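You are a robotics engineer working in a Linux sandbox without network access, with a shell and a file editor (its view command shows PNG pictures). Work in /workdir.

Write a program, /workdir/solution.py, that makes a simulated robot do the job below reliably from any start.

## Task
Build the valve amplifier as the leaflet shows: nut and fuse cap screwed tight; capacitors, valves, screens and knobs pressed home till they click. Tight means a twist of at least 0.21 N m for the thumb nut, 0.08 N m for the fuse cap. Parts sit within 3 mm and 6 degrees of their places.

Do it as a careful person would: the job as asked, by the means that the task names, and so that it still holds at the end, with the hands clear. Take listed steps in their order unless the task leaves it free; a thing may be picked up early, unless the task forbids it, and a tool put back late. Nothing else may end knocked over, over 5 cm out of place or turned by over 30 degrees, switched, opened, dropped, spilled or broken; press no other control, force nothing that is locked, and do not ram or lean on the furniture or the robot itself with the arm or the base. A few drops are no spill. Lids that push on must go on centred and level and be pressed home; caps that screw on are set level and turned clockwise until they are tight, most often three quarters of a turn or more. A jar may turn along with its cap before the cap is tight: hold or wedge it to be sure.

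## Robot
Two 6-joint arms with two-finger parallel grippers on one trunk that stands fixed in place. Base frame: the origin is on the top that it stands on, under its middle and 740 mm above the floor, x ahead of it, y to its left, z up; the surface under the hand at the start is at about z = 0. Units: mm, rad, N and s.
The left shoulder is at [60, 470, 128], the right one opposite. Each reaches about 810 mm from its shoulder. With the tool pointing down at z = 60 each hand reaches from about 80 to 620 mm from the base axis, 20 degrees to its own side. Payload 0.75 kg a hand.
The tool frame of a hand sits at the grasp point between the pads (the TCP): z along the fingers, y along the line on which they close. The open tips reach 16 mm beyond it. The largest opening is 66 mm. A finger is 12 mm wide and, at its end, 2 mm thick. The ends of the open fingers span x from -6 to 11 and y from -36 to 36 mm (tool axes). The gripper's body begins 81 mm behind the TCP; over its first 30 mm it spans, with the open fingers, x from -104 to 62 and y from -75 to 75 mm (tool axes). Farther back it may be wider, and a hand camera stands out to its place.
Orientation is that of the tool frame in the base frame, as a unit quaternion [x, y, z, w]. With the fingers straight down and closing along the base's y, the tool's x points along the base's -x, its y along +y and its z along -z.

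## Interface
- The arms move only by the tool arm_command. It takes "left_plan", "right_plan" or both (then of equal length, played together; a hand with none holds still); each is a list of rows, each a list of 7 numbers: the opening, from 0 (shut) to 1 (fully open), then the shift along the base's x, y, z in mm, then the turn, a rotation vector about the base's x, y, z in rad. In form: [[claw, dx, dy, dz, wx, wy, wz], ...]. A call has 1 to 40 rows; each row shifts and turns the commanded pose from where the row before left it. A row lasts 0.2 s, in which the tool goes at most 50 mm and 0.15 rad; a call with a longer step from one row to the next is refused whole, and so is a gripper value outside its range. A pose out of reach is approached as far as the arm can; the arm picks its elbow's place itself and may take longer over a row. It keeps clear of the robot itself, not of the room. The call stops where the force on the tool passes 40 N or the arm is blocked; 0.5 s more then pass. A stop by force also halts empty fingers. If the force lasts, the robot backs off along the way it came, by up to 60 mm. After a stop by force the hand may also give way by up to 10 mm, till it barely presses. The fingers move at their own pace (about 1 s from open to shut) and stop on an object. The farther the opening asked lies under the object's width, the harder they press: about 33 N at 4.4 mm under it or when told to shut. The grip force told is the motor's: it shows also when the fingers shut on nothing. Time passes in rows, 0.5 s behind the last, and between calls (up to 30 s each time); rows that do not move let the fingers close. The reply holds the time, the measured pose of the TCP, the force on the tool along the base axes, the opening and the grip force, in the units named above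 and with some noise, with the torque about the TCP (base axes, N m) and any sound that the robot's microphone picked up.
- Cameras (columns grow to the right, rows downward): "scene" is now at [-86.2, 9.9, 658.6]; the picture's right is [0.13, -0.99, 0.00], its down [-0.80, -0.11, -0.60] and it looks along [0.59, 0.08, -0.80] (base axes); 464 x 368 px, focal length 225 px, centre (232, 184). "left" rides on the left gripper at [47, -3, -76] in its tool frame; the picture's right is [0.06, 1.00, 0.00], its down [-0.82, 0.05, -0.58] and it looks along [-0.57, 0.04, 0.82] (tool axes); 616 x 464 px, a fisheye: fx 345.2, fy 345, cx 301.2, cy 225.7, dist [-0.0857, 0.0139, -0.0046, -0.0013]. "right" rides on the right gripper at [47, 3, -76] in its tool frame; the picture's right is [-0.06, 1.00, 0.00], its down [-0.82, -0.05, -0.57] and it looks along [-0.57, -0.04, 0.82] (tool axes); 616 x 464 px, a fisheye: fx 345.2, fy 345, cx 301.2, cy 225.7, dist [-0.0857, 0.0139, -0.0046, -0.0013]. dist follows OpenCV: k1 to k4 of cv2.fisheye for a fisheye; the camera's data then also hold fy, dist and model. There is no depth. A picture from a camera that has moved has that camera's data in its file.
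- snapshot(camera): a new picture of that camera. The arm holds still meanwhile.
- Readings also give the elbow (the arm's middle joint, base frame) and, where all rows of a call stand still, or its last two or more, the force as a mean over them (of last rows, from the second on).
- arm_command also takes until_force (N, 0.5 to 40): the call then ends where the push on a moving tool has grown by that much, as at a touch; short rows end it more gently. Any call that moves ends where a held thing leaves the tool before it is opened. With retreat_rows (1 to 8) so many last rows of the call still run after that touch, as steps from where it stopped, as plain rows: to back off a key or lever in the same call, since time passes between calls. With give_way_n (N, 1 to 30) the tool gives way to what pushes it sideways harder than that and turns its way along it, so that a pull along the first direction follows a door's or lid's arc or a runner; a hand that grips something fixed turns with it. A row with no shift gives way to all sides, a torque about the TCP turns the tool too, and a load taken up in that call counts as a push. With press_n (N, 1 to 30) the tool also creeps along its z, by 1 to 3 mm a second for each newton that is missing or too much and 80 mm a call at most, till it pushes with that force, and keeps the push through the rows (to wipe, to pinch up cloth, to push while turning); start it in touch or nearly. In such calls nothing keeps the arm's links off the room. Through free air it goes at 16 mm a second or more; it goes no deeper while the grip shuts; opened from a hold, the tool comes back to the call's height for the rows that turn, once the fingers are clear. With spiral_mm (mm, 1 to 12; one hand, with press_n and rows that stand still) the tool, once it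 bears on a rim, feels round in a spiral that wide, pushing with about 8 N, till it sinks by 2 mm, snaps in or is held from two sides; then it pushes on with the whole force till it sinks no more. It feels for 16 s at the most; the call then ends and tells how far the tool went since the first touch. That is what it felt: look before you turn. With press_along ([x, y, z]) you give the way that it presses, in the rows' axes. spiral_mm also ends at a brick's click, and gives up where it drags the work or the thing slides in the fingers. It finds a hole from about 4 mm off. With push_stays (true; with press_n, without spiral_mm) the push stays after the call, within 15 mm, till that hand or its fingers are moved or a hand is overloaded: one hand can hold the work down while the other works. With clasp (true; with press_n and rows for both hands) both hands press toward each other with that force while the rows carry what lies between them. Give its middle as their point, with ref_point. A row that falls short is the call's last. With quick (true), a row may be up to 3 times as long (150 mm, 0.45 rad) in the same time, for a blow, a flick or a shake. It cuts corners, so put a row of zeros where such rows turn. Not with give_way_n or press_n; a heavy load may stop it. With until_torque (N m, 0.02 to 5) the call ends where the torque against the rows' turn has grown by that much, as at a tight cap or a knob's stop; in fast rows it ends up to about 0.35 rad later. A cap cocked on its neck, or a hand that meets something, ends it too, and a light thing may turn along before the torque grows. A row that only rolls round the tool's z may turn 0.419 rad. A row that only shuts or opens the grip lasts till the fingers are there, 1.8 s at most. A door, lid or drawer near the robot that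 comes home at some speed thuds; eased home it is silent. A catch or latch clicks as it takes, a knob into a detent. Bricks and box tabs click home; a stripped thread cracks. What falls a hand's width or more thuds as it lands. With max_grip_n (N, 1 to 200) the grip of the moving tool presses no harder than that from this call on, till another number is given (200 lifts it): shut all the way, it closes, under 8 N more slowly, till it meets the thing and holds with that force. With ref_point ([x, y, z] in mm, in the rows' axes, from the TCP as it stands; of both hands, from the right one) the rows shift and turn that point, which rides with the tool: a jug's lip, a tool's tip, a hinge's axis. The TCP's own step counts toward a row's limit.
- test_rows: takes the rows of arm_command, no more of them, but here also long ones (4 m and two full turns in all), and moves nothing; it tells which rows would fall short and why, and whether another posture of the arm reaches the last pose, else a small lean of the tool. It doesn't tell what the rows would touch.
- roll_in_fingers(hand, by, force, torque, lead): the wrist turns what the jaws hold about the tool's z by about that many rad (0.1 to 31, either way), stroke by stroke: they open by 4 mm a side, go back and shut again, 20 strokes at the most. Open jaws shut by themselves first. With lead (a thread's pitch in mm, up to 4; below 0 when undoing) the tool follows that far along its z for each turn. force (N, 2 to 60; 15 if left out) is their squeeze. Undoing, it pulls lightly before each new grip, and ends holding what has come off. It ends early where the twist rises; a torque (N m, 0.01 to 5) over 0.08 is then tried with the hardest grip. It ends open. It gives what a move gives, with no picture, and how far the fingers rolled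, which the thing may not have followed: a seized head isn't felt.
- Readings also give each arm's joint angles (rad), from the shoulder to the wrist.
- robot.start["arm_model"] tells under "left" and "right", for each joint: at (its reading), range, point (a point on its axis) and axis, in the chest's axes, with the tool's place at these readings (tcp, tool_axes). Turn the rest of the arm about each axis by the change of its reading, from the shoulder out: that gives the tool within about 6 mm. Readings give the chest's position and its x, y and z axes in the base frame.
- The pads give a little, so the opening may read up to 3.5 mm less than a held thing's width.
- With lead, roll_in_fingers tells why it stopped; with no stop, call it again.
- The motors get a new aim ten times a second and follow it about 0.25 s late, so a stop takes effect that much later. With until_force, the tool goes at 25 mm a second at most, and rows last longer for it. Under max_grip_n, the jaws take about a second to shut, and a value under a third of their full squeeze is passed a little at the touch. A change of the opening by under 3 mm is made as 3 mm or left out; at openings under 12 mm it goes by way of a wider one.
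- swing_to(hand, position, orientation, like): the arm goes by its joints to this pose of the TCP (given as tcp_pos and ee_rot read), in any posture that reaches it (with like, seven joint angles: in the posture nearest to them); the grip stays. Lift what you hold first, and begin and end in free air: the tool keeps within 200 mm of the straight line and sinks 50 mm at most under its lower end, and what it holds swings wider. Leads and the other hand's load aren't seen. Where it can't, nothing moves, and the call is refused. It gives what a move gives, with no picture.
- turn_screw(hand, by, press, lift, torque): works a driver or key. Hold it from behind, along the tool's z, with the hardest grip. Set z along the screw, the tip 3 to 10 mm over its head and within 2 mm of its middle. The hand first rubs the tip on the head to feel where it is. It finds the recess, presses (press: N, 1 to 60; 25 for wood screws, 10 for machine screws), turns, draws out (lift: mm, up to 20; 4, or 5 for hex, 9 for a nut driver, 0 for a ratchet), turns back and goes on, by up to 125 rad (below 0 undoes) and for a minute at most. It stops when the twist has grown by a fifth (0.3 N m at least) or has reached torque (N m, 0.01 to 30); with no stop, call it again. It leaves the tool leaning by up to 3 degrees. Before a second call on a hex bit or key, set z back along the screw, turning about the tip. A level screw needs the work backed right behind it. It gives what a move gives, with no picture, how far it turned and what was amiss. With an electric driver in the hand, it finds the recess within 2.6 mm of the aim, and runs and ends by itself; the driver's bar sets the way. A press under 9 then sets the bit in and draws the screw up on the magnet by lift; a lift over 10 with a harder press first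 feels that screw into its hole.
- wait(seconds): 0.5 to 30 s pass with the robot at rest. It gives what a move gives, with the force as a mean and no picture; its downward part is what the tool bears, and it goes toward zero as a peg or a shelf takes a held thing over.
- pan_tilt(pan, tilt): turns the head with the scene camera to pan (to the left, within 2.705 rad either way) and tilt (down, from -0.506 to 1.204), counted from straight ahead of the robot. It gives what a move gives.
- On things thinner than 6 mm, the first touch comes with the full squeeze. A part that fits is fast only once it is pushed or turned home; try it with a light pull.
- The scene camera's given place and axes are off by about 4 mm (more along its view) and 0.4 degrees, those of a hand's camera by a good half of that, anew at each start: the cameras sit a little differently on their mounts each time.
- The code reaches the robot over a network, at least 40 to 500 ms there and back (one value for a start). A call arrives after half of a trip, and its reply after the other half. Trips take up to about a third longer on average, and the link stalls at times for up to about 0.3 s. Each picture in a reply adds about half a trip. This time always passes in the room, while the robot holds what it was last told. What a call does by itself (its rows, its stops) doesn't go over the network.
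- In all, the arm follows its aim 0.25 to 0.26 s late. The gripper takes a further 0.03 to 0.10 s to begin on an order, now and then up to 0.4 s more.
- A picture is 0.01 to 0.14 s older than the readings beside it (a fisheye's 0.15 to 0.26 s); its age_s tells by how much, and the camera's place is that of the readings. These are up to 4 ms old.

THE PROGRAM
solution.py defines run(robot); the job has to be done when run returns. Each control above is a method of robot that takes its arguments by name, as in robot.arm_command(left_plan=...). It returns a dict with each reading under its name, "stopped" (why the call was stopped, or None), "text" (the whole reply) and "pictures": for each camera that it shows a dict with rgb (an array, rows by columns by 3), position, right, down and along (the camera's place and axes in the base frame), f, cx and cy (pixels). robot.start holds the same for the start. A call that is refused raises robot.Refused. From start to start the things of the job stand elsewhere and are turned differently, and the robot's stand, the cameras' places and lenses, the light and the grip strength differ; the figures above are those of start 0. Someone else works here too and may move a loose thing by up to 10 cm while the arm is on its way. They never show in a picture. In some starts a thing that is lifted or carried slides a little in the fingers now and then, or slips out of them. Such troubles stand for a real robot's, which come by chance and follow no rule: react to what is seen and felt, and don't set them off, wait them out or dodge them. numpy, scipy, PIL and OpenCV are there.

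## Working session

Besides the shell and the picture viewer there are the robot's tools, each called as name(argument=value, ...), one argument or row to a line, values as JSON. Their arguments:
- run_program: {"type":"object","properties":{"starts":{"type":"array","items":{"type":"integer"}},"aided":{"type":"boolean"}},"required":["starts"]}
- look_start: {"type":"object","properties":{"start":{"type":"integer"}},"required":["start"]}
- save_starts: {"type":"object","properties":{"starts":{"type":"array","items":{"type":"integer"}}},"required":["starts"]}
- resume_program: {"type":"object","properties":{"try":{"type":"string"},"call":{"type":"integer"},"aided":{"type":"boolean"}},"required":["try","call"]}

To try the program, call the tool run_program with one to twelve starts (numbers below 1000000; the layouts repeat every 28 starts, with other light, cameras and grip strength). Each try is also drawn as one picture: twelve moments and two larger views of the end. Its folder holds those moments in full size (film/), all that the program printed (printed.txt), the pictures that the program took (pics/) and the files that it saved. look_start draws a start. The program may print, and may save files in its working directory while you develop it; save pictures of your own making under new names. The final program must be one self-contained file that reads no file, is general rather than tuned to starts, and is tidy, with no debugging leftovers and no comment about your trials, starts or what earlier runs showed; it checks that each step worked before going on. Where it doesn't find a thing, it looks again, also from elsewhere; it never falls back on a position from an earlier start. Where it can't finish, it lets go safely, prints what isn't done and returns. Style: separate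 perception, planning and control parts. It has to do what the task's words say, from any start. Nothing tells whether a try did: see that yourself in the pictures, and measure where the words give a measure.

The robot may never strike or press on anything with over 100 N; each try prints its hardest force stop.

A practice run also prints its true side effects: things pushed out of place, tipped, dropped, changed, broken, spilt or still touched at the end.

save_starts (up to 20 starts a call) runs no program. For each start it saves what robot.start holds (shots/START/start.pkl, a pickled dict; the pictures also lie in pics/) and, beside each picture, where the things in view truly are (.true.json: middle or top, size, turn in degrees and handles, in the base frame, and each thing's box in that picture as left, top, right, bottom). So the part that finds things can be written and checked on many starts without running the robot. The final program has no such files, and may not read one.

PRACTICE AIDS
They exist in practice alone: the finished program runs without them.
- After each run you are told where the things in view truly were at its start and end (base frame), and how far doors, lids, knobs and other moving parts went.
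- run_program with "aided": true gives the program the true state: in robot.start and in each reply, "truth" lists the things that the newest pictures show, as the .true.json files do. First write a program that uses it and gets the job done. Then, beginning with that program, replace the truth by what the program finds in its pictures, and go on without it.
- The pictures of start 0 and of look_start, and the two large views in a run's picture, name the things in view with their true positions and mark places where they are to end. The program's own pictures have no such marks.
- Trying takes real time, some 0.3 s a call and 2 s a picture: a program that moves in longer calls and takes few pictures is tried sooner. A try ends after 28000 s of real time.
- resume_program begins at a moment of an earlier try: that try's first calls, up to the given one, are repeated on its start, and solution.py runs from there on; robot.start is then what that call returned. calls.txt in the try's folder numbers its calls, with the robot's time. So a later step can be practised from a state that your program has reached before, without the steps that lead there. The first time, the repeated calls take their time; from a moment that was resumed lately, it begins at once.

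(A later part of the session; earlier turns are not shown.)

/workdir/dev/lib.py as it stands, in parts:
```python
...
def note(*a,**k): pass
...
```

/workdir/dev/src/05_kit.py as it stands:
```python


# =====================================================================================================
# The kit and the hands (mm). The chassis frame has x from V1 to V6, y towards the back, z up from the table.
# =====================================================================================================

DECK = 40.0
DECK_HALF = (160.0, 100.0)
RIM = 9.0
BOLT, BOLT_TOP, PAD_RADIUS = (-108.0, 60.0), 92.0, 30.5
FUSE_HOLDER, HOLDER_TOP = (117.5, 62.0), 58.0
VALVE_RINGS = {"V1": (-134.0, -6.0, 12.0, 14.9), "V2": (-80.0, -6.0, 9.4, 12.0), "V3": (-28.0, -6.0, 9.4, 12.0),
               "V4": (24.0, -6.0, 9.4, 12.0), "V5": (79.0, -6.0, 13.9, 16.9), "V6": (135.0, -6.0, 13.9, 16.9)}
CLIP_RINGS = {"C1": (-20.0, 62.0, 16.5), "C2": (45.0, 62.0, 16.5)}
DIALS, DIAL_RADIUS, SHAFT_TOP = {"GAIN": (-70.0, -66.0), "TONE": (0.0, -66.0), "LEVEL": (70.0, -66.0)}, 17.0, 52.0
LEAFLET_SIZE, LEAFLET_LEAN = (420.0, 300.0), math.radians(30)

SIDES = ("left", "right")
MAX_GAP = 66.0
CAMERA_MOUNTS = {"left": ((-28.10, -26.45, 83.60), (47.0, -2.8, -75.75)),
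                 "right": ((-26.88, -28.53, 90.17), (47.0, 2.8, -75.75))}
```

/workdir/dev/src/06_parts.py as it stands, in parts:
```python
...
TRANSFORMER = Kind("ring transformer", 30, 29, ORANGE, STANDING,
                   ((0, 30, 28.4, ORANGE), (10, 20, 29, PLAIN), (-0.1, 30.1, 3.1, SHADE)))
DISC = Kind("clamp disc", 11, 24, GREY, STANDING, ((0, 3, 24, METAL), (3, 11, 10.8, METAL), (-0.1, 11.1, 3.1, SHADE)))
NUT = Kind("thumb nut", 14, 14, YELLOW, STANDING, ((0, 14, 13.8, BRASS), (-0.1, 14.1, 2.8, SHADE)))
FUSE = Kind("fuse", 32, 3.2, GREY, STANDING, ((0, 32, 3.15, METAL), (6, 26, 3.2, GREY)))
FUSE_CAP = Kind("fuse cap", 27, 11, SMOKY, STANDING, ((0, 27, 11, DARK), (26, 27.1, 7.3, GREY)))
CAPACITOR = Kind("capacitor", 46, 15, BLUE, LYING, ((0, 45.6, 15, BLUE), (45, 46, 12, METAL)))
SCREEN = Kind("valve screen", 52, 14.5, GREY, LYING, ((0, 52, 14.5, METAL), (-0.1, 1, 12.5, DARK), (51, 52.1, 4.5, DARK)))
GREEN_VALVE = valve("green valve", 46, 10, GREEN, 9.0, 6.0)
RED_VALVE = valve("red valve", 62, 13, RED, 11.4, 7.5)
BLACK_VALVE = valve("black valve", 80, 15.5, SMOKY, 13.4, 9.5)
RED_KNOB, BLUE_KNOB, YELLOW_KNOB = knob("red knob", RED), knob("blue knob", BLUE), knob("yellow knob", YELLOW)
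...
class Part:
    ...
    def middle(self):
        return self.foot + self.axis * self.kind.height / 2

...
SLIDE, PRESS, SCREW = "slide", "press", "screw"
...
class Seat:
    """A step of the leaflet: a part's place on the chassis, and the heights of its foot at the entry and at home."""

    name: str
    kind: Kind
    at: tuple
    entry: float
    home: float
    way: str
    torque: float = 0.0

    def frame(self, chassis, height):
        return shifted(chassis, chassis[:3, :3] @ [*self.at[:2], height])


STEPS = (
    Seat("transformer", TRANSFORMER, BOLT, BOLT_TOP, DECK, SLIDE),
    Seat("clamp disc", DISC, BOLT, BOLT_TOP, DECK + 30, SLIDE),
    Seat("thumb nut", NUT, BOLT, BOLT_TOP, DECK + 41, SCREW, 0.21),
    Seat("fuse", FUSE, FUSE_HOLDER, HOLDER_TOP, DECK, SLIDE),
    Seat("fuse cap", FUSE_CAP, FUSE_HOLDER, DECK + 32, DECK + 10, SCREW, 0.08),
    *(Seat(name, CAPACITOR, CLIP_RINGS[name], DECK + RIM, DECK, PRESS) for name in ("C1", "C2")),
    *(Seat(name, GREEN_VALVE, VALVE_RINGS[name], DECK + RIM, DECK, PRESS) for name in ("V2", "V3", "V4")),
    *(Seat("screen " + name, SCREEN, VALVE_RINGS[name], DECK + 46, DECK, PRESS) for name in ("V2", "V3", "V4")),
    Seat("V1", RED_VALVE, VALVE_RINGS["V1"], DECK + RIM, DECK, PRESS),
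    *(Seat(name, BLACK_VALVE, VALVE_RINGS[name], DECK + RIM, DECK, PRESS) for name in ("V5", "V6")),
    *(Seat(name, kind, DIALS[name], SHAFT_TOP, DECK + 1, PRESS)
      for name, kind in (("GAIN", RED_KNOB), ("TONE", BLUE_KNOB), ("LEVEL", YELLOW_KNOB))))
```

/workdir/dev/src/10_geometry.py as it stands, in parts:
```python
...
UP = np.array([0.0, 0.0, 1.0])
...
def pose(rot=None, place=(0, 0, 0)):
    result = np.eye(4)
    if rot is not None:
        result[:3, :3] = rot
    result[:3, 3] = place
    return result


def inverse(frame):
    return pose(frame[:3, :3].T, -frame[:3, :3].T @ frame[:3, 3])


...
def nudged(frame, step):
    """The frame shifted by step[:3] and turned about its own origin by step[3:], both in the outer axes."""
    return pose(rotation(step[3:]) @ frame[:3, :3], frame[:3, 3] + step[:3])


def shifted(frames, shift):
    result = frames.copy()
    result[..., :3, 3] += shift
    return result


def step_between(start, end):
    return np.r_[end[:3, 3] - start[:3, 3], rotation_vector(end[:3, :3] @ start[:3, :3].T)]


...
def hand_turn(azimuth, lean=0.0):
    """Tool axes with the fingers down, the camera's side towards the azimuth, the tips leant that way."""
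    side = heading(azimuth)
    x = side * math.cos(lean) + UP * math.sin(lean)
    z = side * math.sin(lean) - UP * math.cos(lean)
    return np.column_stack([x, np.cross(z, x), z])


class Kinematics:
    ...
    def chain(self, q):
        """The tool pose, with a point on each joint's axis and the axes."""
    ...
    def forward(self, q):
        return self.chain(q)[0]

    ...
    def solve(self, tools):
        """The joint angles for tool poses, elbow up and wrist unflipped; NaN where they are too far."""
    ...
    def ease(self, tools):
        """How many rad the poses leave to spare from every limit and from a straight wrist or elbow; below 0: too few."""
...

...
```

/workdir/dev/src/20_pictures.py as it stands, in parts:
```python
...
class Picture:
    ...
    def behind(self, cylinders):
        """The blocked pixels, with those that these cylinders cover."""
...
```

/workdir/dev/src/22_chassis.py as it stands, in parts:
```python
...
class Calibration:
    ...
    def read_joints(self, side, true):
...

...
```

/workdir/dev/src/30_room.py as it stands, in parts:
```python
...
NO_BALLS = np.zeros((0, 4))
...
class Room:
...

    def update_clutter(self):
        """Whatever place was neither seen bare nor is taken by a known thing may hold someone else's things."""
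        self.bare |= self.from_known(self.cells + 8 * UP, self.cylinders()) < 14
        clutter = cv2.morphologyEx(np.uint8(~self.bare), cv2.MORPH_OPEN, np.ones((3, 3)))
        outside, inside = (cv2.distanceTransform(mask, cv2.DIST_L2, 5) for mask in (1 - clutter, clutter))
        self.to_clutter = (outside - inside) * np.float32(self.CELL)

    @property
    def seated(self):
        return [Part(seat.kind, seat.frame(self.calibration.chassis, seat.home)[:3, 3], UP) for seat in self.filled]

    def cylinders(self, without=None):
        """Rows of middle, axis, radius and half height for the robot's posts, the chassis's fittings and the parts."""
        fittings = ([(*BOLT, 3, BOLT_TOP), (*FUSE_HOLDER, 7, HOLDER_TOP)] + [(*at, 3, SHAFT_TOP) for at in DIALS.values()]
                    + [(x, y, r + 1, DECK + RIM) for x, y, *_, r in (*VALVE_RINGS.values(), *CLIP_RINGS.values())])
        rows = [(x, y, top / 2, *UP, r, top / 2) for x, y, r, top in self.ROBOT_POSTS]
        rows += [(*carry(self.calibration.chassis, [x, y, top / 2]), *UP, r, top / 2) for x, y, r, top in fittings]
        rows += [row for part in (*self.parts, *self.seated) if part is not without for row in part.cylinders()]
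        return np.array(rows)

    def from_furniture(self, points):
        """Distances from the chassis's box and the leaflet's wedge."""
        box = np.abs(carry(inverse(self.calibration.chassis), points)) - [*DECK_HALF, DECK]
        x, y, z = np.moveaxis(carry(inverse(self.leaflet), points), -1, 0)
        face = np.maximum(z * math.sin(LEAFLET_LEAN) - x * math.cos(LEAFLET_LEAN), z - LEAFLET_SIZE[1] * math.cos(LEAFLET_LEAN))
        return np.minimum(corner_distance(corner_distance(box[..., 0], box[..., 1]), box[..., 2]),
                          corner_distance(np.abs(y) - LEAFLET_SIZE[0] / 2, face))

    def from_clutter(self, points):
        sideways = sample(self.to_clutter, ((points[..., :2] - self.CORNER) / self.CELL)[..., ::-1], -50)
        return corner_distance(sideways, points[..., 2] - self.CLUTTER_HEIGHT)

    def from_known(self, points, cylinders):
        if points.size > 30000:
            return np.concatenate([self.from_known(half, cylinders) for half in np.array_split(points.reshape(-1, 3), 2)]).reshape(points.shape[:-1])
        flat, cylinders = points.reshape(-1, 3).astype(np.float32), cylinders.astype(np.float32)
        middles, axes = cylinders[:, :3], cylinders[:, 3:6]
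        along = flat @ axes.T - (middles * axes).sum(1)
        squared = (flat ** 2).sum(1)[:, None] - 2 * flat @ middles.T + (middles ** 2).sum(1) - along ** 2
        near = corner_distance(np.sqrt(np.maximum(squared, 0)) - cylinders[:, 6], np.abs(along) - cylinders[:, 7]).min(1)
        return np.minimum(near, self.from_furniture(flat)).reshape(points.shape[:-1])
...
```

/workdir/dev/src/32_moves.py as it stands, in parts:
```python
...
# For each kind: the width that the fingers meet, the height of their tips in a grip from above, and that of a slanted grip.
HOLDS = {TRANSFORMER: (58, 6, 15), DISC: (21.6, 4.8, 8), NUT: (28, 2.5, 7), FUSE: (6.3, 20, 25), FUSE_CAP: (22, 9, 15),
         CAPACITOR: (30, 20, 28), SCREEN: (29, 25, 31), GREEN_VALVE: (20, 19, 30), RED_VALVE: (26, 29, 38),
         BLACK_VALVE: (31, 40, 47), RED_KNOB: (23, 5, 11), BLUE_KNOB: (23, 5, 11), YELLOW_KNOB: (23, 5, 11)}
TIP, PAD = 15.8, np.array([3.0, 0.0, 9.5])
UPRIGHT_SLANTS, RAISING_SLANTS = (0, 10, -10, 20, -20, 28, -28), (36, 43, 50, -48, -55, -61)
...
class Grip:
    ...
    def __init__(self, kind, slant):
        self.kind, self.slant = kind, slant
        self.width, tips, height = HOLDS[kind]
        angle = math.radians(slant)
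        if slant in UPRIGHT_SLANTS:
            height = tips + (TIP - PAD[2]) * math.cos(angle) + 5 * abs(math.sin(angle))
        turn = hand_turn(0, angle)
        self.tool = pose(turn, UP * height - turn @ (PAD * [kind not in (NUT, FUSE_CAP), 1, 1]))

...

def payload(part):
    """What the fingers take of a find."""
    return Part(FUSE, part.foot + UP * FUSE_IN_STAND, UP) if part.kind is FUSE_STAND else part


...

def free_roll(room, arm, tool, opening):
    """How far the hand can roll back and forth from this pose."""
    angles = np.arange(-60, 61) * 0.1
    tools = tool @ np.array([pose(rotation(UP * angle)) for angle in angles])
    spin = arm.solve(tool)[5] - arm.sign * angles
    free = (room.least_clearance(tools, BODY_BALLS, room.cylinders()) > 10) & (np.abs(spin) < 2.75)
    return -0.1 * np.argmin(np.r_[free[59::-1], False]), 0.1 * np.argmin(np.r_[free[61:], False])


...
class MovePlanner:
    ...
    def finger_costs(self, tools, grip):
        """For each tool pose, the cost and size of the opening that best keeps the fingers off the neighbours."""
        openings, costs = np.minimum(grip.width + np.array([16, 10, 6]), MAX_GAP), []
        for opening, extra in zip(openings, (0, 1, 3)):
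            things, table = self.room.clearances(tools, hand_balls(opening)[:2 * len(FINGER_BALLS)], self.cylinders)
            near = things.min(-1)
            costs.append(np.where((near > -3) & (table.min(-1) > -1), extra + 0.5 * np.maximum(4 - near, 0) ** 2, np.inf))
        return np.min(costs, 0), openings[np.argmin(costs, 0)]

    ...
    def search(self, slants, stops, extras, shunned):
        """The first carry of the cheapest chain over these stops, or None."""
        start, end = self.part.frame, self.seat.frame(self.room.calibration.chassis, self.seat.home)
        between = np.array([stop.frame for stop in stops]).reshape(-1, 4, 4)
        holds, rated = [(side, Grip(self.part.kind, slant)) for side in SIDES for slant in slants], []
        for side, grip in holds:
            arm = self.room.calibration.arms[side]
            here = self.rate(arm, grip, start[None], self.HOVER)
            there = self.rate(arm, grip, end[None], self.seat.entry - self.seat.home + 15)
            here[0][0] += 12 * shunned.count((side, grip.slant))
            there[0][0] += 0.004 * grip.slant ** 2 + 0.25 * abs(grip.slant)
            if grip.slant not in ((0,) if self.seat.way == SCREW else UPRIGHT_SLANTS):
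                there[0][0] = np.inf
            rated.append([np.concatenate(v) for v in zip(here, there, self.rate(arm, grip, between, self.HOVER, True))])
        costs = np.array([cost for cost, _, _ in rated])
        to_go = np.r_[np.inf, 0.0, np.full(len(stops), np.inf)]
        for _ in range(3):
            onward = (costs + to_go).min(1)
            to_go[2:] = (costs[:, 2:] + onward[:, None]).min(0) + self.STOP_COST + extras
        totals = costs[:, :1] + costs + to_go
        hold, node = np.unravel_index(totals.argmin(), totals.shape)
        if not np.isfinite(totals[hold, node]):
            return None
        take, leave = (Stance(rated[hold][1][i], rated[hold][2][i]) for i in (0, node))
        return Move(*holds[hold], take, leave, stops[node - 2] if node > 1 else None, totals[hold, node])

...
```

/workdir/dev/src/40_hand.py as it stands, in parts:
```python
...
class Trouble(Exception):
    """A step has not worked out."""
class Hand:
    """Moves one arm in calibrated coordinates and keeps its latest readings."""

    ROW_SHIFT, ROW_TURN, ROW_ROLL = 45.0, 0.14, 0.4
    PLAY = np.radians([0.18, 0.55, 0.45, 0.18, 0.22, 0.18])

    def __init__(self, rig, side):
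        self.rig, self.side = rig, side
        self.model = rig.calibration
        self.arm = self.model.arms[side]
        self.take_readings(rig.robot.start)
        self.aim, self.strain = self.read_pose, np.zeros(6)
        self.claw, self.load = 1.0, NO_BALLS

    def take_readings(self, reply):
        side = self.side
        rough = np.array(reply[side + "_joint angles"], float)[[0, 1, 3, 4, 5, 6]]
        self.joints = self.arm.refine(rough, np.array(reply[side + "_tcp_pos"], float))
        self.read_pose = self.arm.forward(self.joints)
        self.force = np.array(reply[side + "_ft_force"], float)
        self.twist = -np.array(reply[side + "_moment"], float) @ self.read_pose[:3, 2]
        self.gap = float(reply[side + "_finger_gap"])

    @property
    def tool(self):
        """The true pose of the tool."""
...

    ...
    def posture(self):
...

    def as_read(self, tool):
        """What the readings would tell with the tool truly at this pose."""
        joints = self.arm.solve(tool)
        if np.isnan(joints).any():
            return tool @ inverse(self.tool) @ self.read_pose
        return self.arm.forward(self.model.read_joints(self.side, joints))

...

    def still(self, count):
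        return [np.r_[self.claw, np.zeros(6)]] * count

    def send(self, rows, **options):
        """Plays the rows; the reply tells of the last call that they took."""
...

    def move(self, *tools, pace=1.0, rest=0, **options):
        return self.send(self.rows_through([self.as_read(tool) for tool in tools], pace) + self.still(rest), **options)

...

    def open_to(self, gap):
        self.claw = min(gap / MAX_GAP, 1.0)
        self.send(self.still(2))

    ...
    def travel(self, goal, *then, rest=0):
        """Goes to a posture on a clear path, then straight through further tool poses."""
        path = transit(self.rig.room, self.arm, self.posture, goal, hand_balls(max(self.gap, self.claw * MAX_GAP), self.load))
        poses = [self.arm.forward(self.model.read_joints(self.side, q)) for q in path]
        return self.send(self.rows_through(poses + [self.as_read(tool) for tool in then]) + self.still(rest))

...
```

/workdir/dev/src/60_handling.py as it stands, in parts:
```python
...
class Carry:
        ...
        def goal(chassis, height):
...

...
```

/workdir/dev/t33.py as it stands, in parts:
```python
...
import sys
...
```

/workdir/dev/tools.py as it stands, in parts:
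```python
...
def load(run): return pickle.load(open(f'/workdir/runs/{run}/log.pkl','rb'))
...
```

View /workdir/v/a.png

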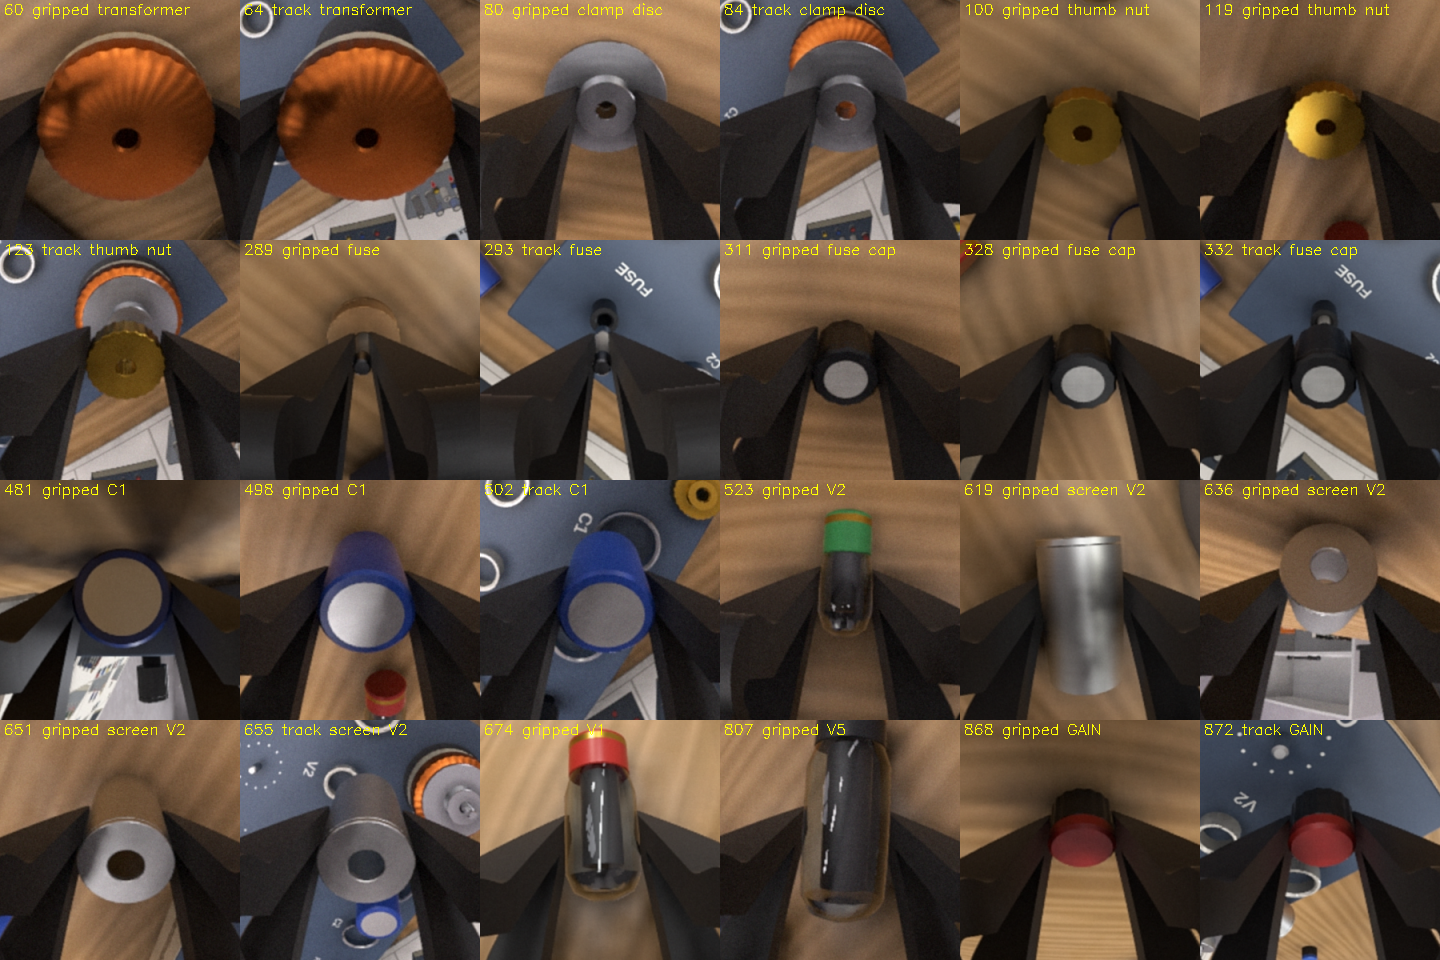

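```bash
cd /workdir/dev; grep -A12 '===== V5' ../runs/014_start0/notes.txt | cut -c1-200; python3 t33.py 014_start0 516-524 799-808 | cut -c1-200
```

```text
[796 1446s] ===== V5
[796 1446s] plan left -61 27.52 [407.4 274.7  15.5] [ 0.6 -0.8  0. ] -> (([140., -20.,  40.]), 'standing')
[798 1452s] look black valve lying fit [0.85] view 1.00 way 3.08 5.44 moved [-1.3  0.8  0. ] turn 2.66
[800 1456s]    settled 2 [ 0.1  0.5 -0.7] [-0.   0.2 -0.1]
[805 1462s]    settled 2 [-0.4  0.5 -3.7] [-0.   0.5 -0.1]
[805 1462s] at False [-0.4  0.5 -3.7] [-0.7  0.  20. ]
[806 1463s] in hand [42.6 -6.3 34.5] [-50.3   0.2 -27.4]
[806 1463s] gap 29.40 of 31
[808 1465s] gap 29.40 of 31
[809 1469s] gap 29.40 of 31
[810 1470s]    settled 1 [ 0.4  0.1 -2.4] [ 0.1  0.1 -0.1]
[812 1473s]     stopped in row 9 (left hand): the force on the tool changed by as much as was asked; the commanded pose now lies on the row's line, as far along as the tool got
[812 1473s] touch True z off -0.74 [-0.2 -0.1  0. ]
516 5 claw 0.55 cmd [ 24.    1.3 -24.9] [-0.8 -1.2 -1.2] tool [499.4 363.3  48.3] z [ 28.5   4.8 -49.5] F [-4.7  3.   1. ] M [0.04, 0.16, 0.12] gap 36.3 {}
518 5 claw 0.55 cmd [ -6.    0.5 -31.9] [ 0.5  1.4 -0.6] tool [498.6 363.2  23. ] z [ 28.1   4.7 -49.7] F [ 0.9 -0.8  2.8] M [0.12, 0.08, 0.15] gap 36.3 {'until_force': 20}
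519 3 claw 0.55 cmd [ 0.4 -1.2 -6.3] [ 0.1  0.  -0.1] tool [498.9 363.   21. ] z [ 28.4   4.8 -49.5] F [-6.9  0.2 12.6] M [-0.09, 0.26, -0.01] gap 35.8 {}
520 3 claw 0.55 cmd [ 2.9 -0.5 -2.2] [-0.4 -0.1  0.6] tool [498.9 362.8  20.8] z [ 28.4   5.1 -49.5] F [-21.1   6.8  20.2] M [-0.4, 0.21, -0.32] gap 35.4 {}
521 3 claw 0.55 cmd [ 0.8  0.8 -4. ] [-0.6  0.3  0.6] tool [499.6 362.9  21.3] z [ 28.4   4.8 -49.6] F [ 1.6 -0.9 -1.4] M [-0.03, -0.02, 0.03] gap 36.2 {}
522 3 claw 0.00 cmd [0. 0. 0.] [0. 0. 0.] tool [499.9 363.3  21.5] z [ 28.5   4.9 -49.5] F [ 1.7 -0.4  0.5] M [0.04, 0.08, 0.09] gap 17.8 {'max_grip_n': 200}
524 3 claw 0.00 cmd [ 4.1  0.2 47.1] [ 0.  -1.   0.3] tool [499.5 362.6  56.6] z [ 27.8   5.  -49.8] F [ 1.2 -0.1 -5.2] M [-0.1, -0.15, -0.06] gap 17.8 {}

799 5 claw 0.71 cmd [-26.6   3.6 -16. ] [-0.9 -1.5  3.4] tool [416.3 266.6  50.4] z [-32.6  11.3 -45.7] F [12.2 -5.  -1.9] M [0.11, 0.12, -0.01] gap 47.0 {}
800 3 claw 0.71 cmd [ 0.4 -1.   4.6] [-0.6 -0.8  0. ] tool [416.6 265.1  55.7] z [-31.8  10.8 -46.4] F [11.2 -5.6 -2.4] M [0.15, 0.15, -0.07] gap 47.0 {}
802 5 claw 0.71 cmd [ -0.8   2.9 -36.8] [ 0.4  1.2 -0.5] tool [417.3 265.4  30.4] z [-31.5  10.9 -46.6] F [-0.5  0.5  2.2] M [0.04, 0.16, -0.01] gap 47.0 {'until_force': 20}
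803 3 claw 0.71 cmd [-0.9 -0.1 -8.6] [0.1 0.6 0.6] tool [416.9 264.9  25.8] z [-31.7  10.6 -46.5] F [ 5.4 -2.6 11.7] M [0.26, 0.01, -0.06] gap 46.4 {}
804 3 claw 0.71 cmd [ 0.4  1.3 -3.8] [ 0.2  0.3 -0.6] tool [417.  265.   25.7] z [-31.7  10.6 -46.5] F [-4.6  2.2 15. ] M [0.03, -0.29, 0.0] gap 46.2 {}
805 3 claw 0.71 cmd [-0.2  0.5 -3.8] [ 0.1  0.3 -0.3] tool [417.  265.   25.5] z [-31.6  10.8 -46.6] F [-0.7  0.  20. ] M [0.17, -0.06, 0.02] gap 45.9 {}
806 3 claw 0.00 cmd [0. 0. 0.] [0. 0. 0.] tool [421.8 269.9  22.4] z [-31.5  10.7 -46.7] F [ 3.1  0.3 16.2] M [-0.07, -0.24, -0.05] gap 29.4 {'max_grip_n': 200}
808 3 claw 0.00 cmd [ 3.7 -3.1 50.9] [-0.6 -1.3  0.6] tool [416.5 267.9  51. ] z [-32.9  11.3 -45.5] F [ 1.  -0.8 -5.3] M [-0.02, -0.23, -0.03] gap 29.4 {}
```

```bash
cd /workdir/runs; ls 014_start0/pics | grep png | sed -n '1,12p;100,106p' | tr '\n' ' '; ls 014_start0/pics | grep png | tail -3; cat 014_start0/pics/003_scene.json | head -c 700; cd ../dev; python3 - <<'E'
from tools import *
L=load('014_start0')['log']
print([i+1 for i,e in enumerate(L) if e['kind']=='snapshot'][:12],len(L))
ids=[i for i,e in enumerate(L) if e['kind']=='snapshot']
print(len(ids),ids[-3:])
import glob
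fs=sorted(glob.glob('/workdir/runs/014_start0/pics/*.png'))[3:]
print(len(fs),np.abs(cv2.imread(fs[50])[...,::-1].astype(int)-L[ids[50]]['data']['rgb']).max(),{k:v for k,v in L[ids[50]]['data'].items() if k!='rgb'})
print(L[100]['text'])
E
```

```text
000_left.png 000_right.png 000_scene.png 003_scene.png 006_left.png 008_left.png 011_left.png 013_left.png 016_left.png 018_left.png 021_left.png 023_left.png 607_left.png 609_left.png 611_left.png 613_left.png 616_right.png 618_right.png 620_right.png 928_right.png
932_right.png
944_right.png
{"position": [-86.2, 9.9, 658.6], "right": [0.1327, -0.9912, 0.0], "down": [-0.7958, -0.1066, -0.5961], "along": [0.5908, 0.0791, -0.8029], "f": 225.1, "cx": 232.0, "cy": 184.0, "age_s": 0.121}[3, 5, 7, 9, 11, 13, 15, 17, 19, 21, 23, 25] 885
217 [867, 871, 883]
217 0 {'position': array([ 335.1, -203. ,  188.9]), 'right': array([-0.6487,  0.7601,  0.0373]), 'down': array([0.6435, 0.5215, 0.5604]), 'along': array([ 0.4065,  0.3875, -0.8274]), 'f': 345.2, 'cx': 301.2, 'cy': 225.7, 'fy': 345.0, 'dist': array([-0.0857,  0.0139, -0.0046, -0.0013]), 'model': 'fisheye', 'age_s': 0.224}
t: 194.2
left_tcp_pos: [285.9, 476.6, 257.2]
left_ee_rot: [-0.008, 1.0, 0.022, 0.005]
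left_ft_force: [1.9, -0.3, 0.1]
left_moment: [-0.02, -0.09, 0.0]
left_finger_gap: 37.8
left_grasp_force: 0.1
left_joint angles: [0.01, -0.44, 0.0, 1.904, -0.045, 1.669, 0.021]
left_elbow: [-14.0, 471.1, 425.1]
right_tcp_pos: [418.3, -221.9, 52.9]
right_ee_rot: [-0.305, 0.952, 0.013, -0.015]
right_ft_force: [0.0, -0.1, -6.4]
right_moment: [0.12, -0.13, -0.01]
right_finger_gap: 26.9
right_grasp_force: 32.8
right_joint angles: [0.59, 0.393, 0.0, 1.627, 0.035, 1.145, -0.045]
right_elbow: [201.1, -375.0, 382.0]
right joints allow a turn about the tool's z of: [2.967, -2.967]
chest position: [0.1, -0.0, 128.1]
chest axes: [[1.0, 0.0, 0.0], [0.0, 1.0, 0.0], [0.0, 0.0, 1.0]]
head pan, tilt: [0.133, 0.932]
```

```bash
cd /workdir/dev; python3 - <<'E'
import re
def sub(f,a,b,cnt=1):
    s=open('src/'+f).read();assert a in s,(f,a);open('src/'+f,'w').write(s.replace(a,b,cnt))
def between(f,a,b,new):
    s=open('src/'+f).read();i=s.index(a);j=s.index(b,i) if b else len(s);open('src/'+f,'w').write(s[:i]+new+s[j:])

# seats
sub('06_parts.py','''    """A step of the leaflet: a part's place on the chassis, and the heights of its foot at the entry and at home."""
''','''    """A step of the leaflet: a part's place on the chassis, and the heights of its foot on the way there.

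    Above `clear` it is free to move sideways, at `entry` it meets the narrow fit, and at `home` it is to stay.
    """
''')
sub('06_parts.py','''    entry: float
''','''    clear: float
    entry: float
''')
between('06_parts.py','STEPS = (',None,'''STEPS = (
    Seat("transformer", TRANSFORMER, BOLT, BOLT_TOP, BOLT_TOP, DECK, SLIDE),
    Seat("clamp disc", DISC, BOLT, BOLT_TOP, BOLT_TOP, DECK + 30, SLIDE),
    Seat("thumb nut", NUT, BOLT, BOLT_TOP, BOLT_TOP, DECK + 41, SCREW, 0.21),
    Seat("fuse", FUSE, FUSE_HOLDER, HOLDER_TOP, HOLDER_TOP, DECK, SLIDE),
    Seat("fuse cap", FUSE_CAP, FUSE_HOLDER, DECK + 32, HOLDER_TOP, DECK + 10, SCREW, 0.08),
    *(Seat(name, CAPACITOR, CLIP_RINGS[name], RIM_TOP, RIM_TOP, DECK, PRESS) for name in ("C1", "C2")),
    *(Seat(name, GREEN_VALVE, VALVE_RINGS[name], RIM_TOP, RIM_TOP, DECK, PRESS) for name in ("V2", "V3", "V4")),
    *(Seat("screen " + name, SCREEN, VALVE_RINGS[name], DECK + 46, RIM_TOP, DECK, PRESS) for name in ("V2", "V3", "V4")),
    Seat("V1", RED_VALVE, VALVE_RINGS["V1"], RIM_TOP, RIM_TOP, DECK, PRESS),
    *(Seat(name, BLACK_VALVE, VALVE_RINGS[name], RIM_TOP, RIM_TOP, DECK, PRESS) for name in ("V5", "V6")),
    *(Seat(name, kind, DIALS[name], SHAFT_TOP, SHAFT_TOP, DECK + 1, PRESS)
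      for name, kind in (("GAIN", RED_KNOB), ("TONE", BLUE_KNOB), ("LEVEL", YELLOW_KNOB))))
''')
sub('05_kit.py','RIM = 9.0','RIM_TOP = 49.0')
for f in ('22_chassis.py','30_room.py'):
    s=open('src/'+f).read();open('src/'+f,'w').write(s.replace('DECK + RIM','RIM_TOP'))
sub('32_moves.py','self.seat.entry - self.seat.home + 15','self.seat.clear - self.seat.home + 15')

# grips
sub('32_moves.py','NUT: (28, 2.5, 7)','NUT: (28, 3.5, 7)')
sub('32_moves.py','RED_KNOB: (23, 5, 11), BLUE_KNOB: (23, 5, 11), YELLOW_KNOB: (23, 5, 11)','RED_KNOB: (23, 7, 11), BLUE_KNOB: (23, 7, 11), YELLOW_KNOB: (23, 7, 11)')
sub('32_moves.py','TIP, PAD = 15.8, np.array([3.0, 0.0, 9.5])','TIP, TIP_EDGES, PAD = 16.0, np.array([-6.0, 11.0]), np.array([3.0, 0.0, 9.5])')
between('32_moves.py','''        angle = math.radians(slant)
''','''    @property
    def load''','''        turn = hand_turn(0, math.radians(slant))
        place = -turn @ (PAD * [kind not in (NUT, FUSE_CAP), 1, 1])
        corners = place + TIP * turn[:, 2] + TIP_EDGES[:, None] * turn[:, 0]
        if slant in UPRIGHT_SLANTS:
            place[2] += tips - corners[:, 2].min()
        else:
            beyond = max((np.sign(slant) * corners[:, 0]).max() - kind.radius + 2.5, 0)
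            place += [-np.sign(slant) * beyond, 0, height]
        self.tool = pose(turn, place)

''')
sub('32_moves.py','(table.min(-1) > -1)','(table.min(-1) > 1)')
sub('32_moves.py','def free_roll(room, arm, tool, opening):','def free_roll(room, arm, tool):')
sub('32_moves.py','''    """How far the hand can roll back and forth from this pose."""''','''    """The angles of the last joint between which the hand can roll from this pose: back first, then forth."""''')
sub('32_moves.py','''    return -0.1 * np.argmin(np.r_[free[59::-1], False]), 0.1 * np.argmin(np.r_[free[61:], False])''',
'''    return spin[60 - np.argmin(np.r_[free[59::-1], False])], spin[60 + np.argmin(np.r_[free[61:], False])]''')

# hand
between('40_hand.py','''    PLAY = np''','''    def take_readings''','''    PLAY = np.radians([0.18, 0.55, 0.45, 0.18, 0.22, 0.18])
    STIFFNESS = np.array([43.0, 265.0, 227.0, 78.0, 37.0, 10.4]) * 1000    # N mm per rad

    def __init__(self, rig, side):
        self.rig, self.side = rig, side
        self.model = rig.calibration
        self.arm = self.model.arms[side]
        self.take_readings(rig.robot.start)
        self.aim, self.strain, self.sag = self.read_pose, np.zeros(6), np.zeros(6)
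        self.claw, self.load = 1.0, NO_BALLS

''')
between('40_hand.py','''    def as_read''','''    def still''','''    @property
    def tips(self):
        return lowest_tip(self.tool)

    def as_read(self, tool):
        """What the readings would tell with the tool truly at this pose."""
        joints = self.arm.solve(tool)
        if np.isnan(joints).any():
            return tool @ inverse(self.tool) @ self.read_pose
        return self.arm.forward(self.model.read_joints(self.side, joints))

    def rows_through(self, poses, pace=1.0):
        """Rows of even length that lead from the first of these commanded poses through the others."""
        steps = np.array([step_between(a, b) for a, b in zip(poses, poses[1:])])
        lengths = np.maximum(np.linalg.norm(steps[:, :3], axis=1) / self.ROW_SHIFT,
                             np.linalg.norm(steps[:, 3:], axis=1) / self.ROW_TURN) / pace + 1e-9
        ends = np.cumsum(lengths)
        rows, here = [], poses[0]
        for mark in np.linspace(0, ends[-1], math.ceil(ends[-1]) + 1)[1:]:
            i = min(np.searchsorted(ends, mark), len(steps) - 1)
            there = nudged(poses[i], steps[i] * (1 - (ends[i] - mark) / lengths[i]))
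            rows.append(np.r_[self.claw, step_between(here, there)])
            here = there
        return rows

''')
between('40_hand.py','''    def move(self''','''    def open_to''','''    def move(self, *tools):
        return self.send(self.rows_through([self.aim] + [self.as_read(tool) for tool in tools]))

    def go(self, goal, speed=60.0, rest=2, push=0.0, **options):
        """Goes straight to a goal, first taking up the play of the joints that turn back.

        The joints are soft: with a push, in N straight down, the command leads by just what they give under it.
        """
        wanted = self.as_read(goal)
        joints = self.arm.solve(wanted)
        if np.isnan(joints + self.arm.solve(self.aim)).any():
            return self.send(self.rows_through([self.aim, wanted], speed / 5 / self.ROW_SHIFT) + self.still(rest), **options)
        _, points, axes = self.arm.chain(self.posture)
        give = np.cross(axes, goal[:3, 3] - points) @ (-UP * push) / self.STIFFNESS
        change = joints + give - self.joints
        play = (np.sign(change) * self.PLAY - self.strain) * np.minimum(np.abs(change) / self.PLAY, 1)
        taut = self.arm.forward(self.arm.solve(self.aim) + play)
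        end = self.arm.forward(joints + give + self.sag + self.strain + play)
        rows = self.rows_through([self.aim, taut]) + self.rows_through([taut, end], speed / 5 / self.ROW_SHIFT)
        return self.send(rows + self.still(rest), **options)

    def correct(self, goal, speed=60.0, rest=2, **options):
        """Goes to a goal from rest in free air, allowing for how far the arm now hangs off its command."""
        self.sag = np.nan_to_num(self.arm.solve(self.aim) - self.joints - self.strain)
        return self.go(goal, speed, rest, **options)

    def settle(self, goal, sideways, upwards, tries=4):
        """Corrects in free air until the tool is within so many mm of the goal."""
        for _ in range(tries):
            miss = step_between(self.tool, goal)
            if np.hypot(*miss[:2]) < sideways and abs(miss[2]) < upwards and np.linalg.norm(miss[3:]) < 0.02:
                break
            if self.correct(shifted(goal, -UP * miss[2] * (abs(miss[2]) < upwards)))["stopped"]:
                raise Trouble(f"the {self.side} hand has met something")
        note('   settled', _, step_between(self.tool, goal)[:3], np.degrees(step_between(self.tool, goal)[3:]))

    def rise(self, height, rest=0, speed=90.0):
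        """Goes straight up, as far as the arm reaches."""
        heights = [h for h in np.arange(height, 10, -5) if self.arm.ease(shifted(self.tool, UP * h)) > -0.1]
        return self.go(shifted(self.tool, UP * max(heights, default=10)), speed, rest)

    def touch_down(self, depth, force=7.0):
        """Lowers the tool slowly by at most so many mm; tells whether it met something."""
        rows = self.rows_through([self.aim, shifted(self.aim, -UP * depth)], 3 / self.ROW_SHIFT)
        return bool(self.send(rows, until_force=force)["stopped"])

    def feel(self, force, width):
        """Feels round in a spiral for the hole that the held part is to go into."""
        down = self.read_pose[:3, :3] @ self.tool[:3, :3].T @ -UP
        return self.send(self.still(5), press_n=force, press_along=[float(v) for v in down], spiral_mm=width)

    def roll_rows(self, angle, step=ROW_ROLL):
        """Rows that turn the tool about its own axis, clockwise as seen from behind."""
        count = math.ceil(abs(angle) / step + 1e-9)
        return [np.r_[self.claw, 0, 0, 0, self.aim[:3, 2] * angle / count]] * count

    def roll_to(self, spin):
        """The roll that takes the last joint to this angle."""
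        return self.arm.sign * (self.posture[5] - spin)

''')
sub('40_hand.py','self.rows_through(poses + [self.as_read(tool) for tool in then])','self.rows_through([self.aim] + poses + [self.as_read(tool) for tool in then])')
sub('32_moves.py','def payload(part):','''def lowest_tip(tool):
    """The height of the lowest corner of the fingertips."""
    return tool[2, 3] + TIP * tool[2, 2] + (TIP_EDGES * tool[2, 0]).min()


def payload(part):''')
sub('06_parts.py','''    @property
    def core(self):''','''    @property
    def top(self):
        return 2 * self.middle[2] - self.level

    @property
    def core(self):''')
E
grep -n "sign" src/32_moves.py
```

```text
29:            beyond = max((np.sign(slant) * corners[:, 0]).max() - kind.radius + 2.5, 0)
30:            place += [-np.sign(slant) * beyond, 0, height]
66:    spin = arm.solve(tool)[5] - arm.sign * angles
```

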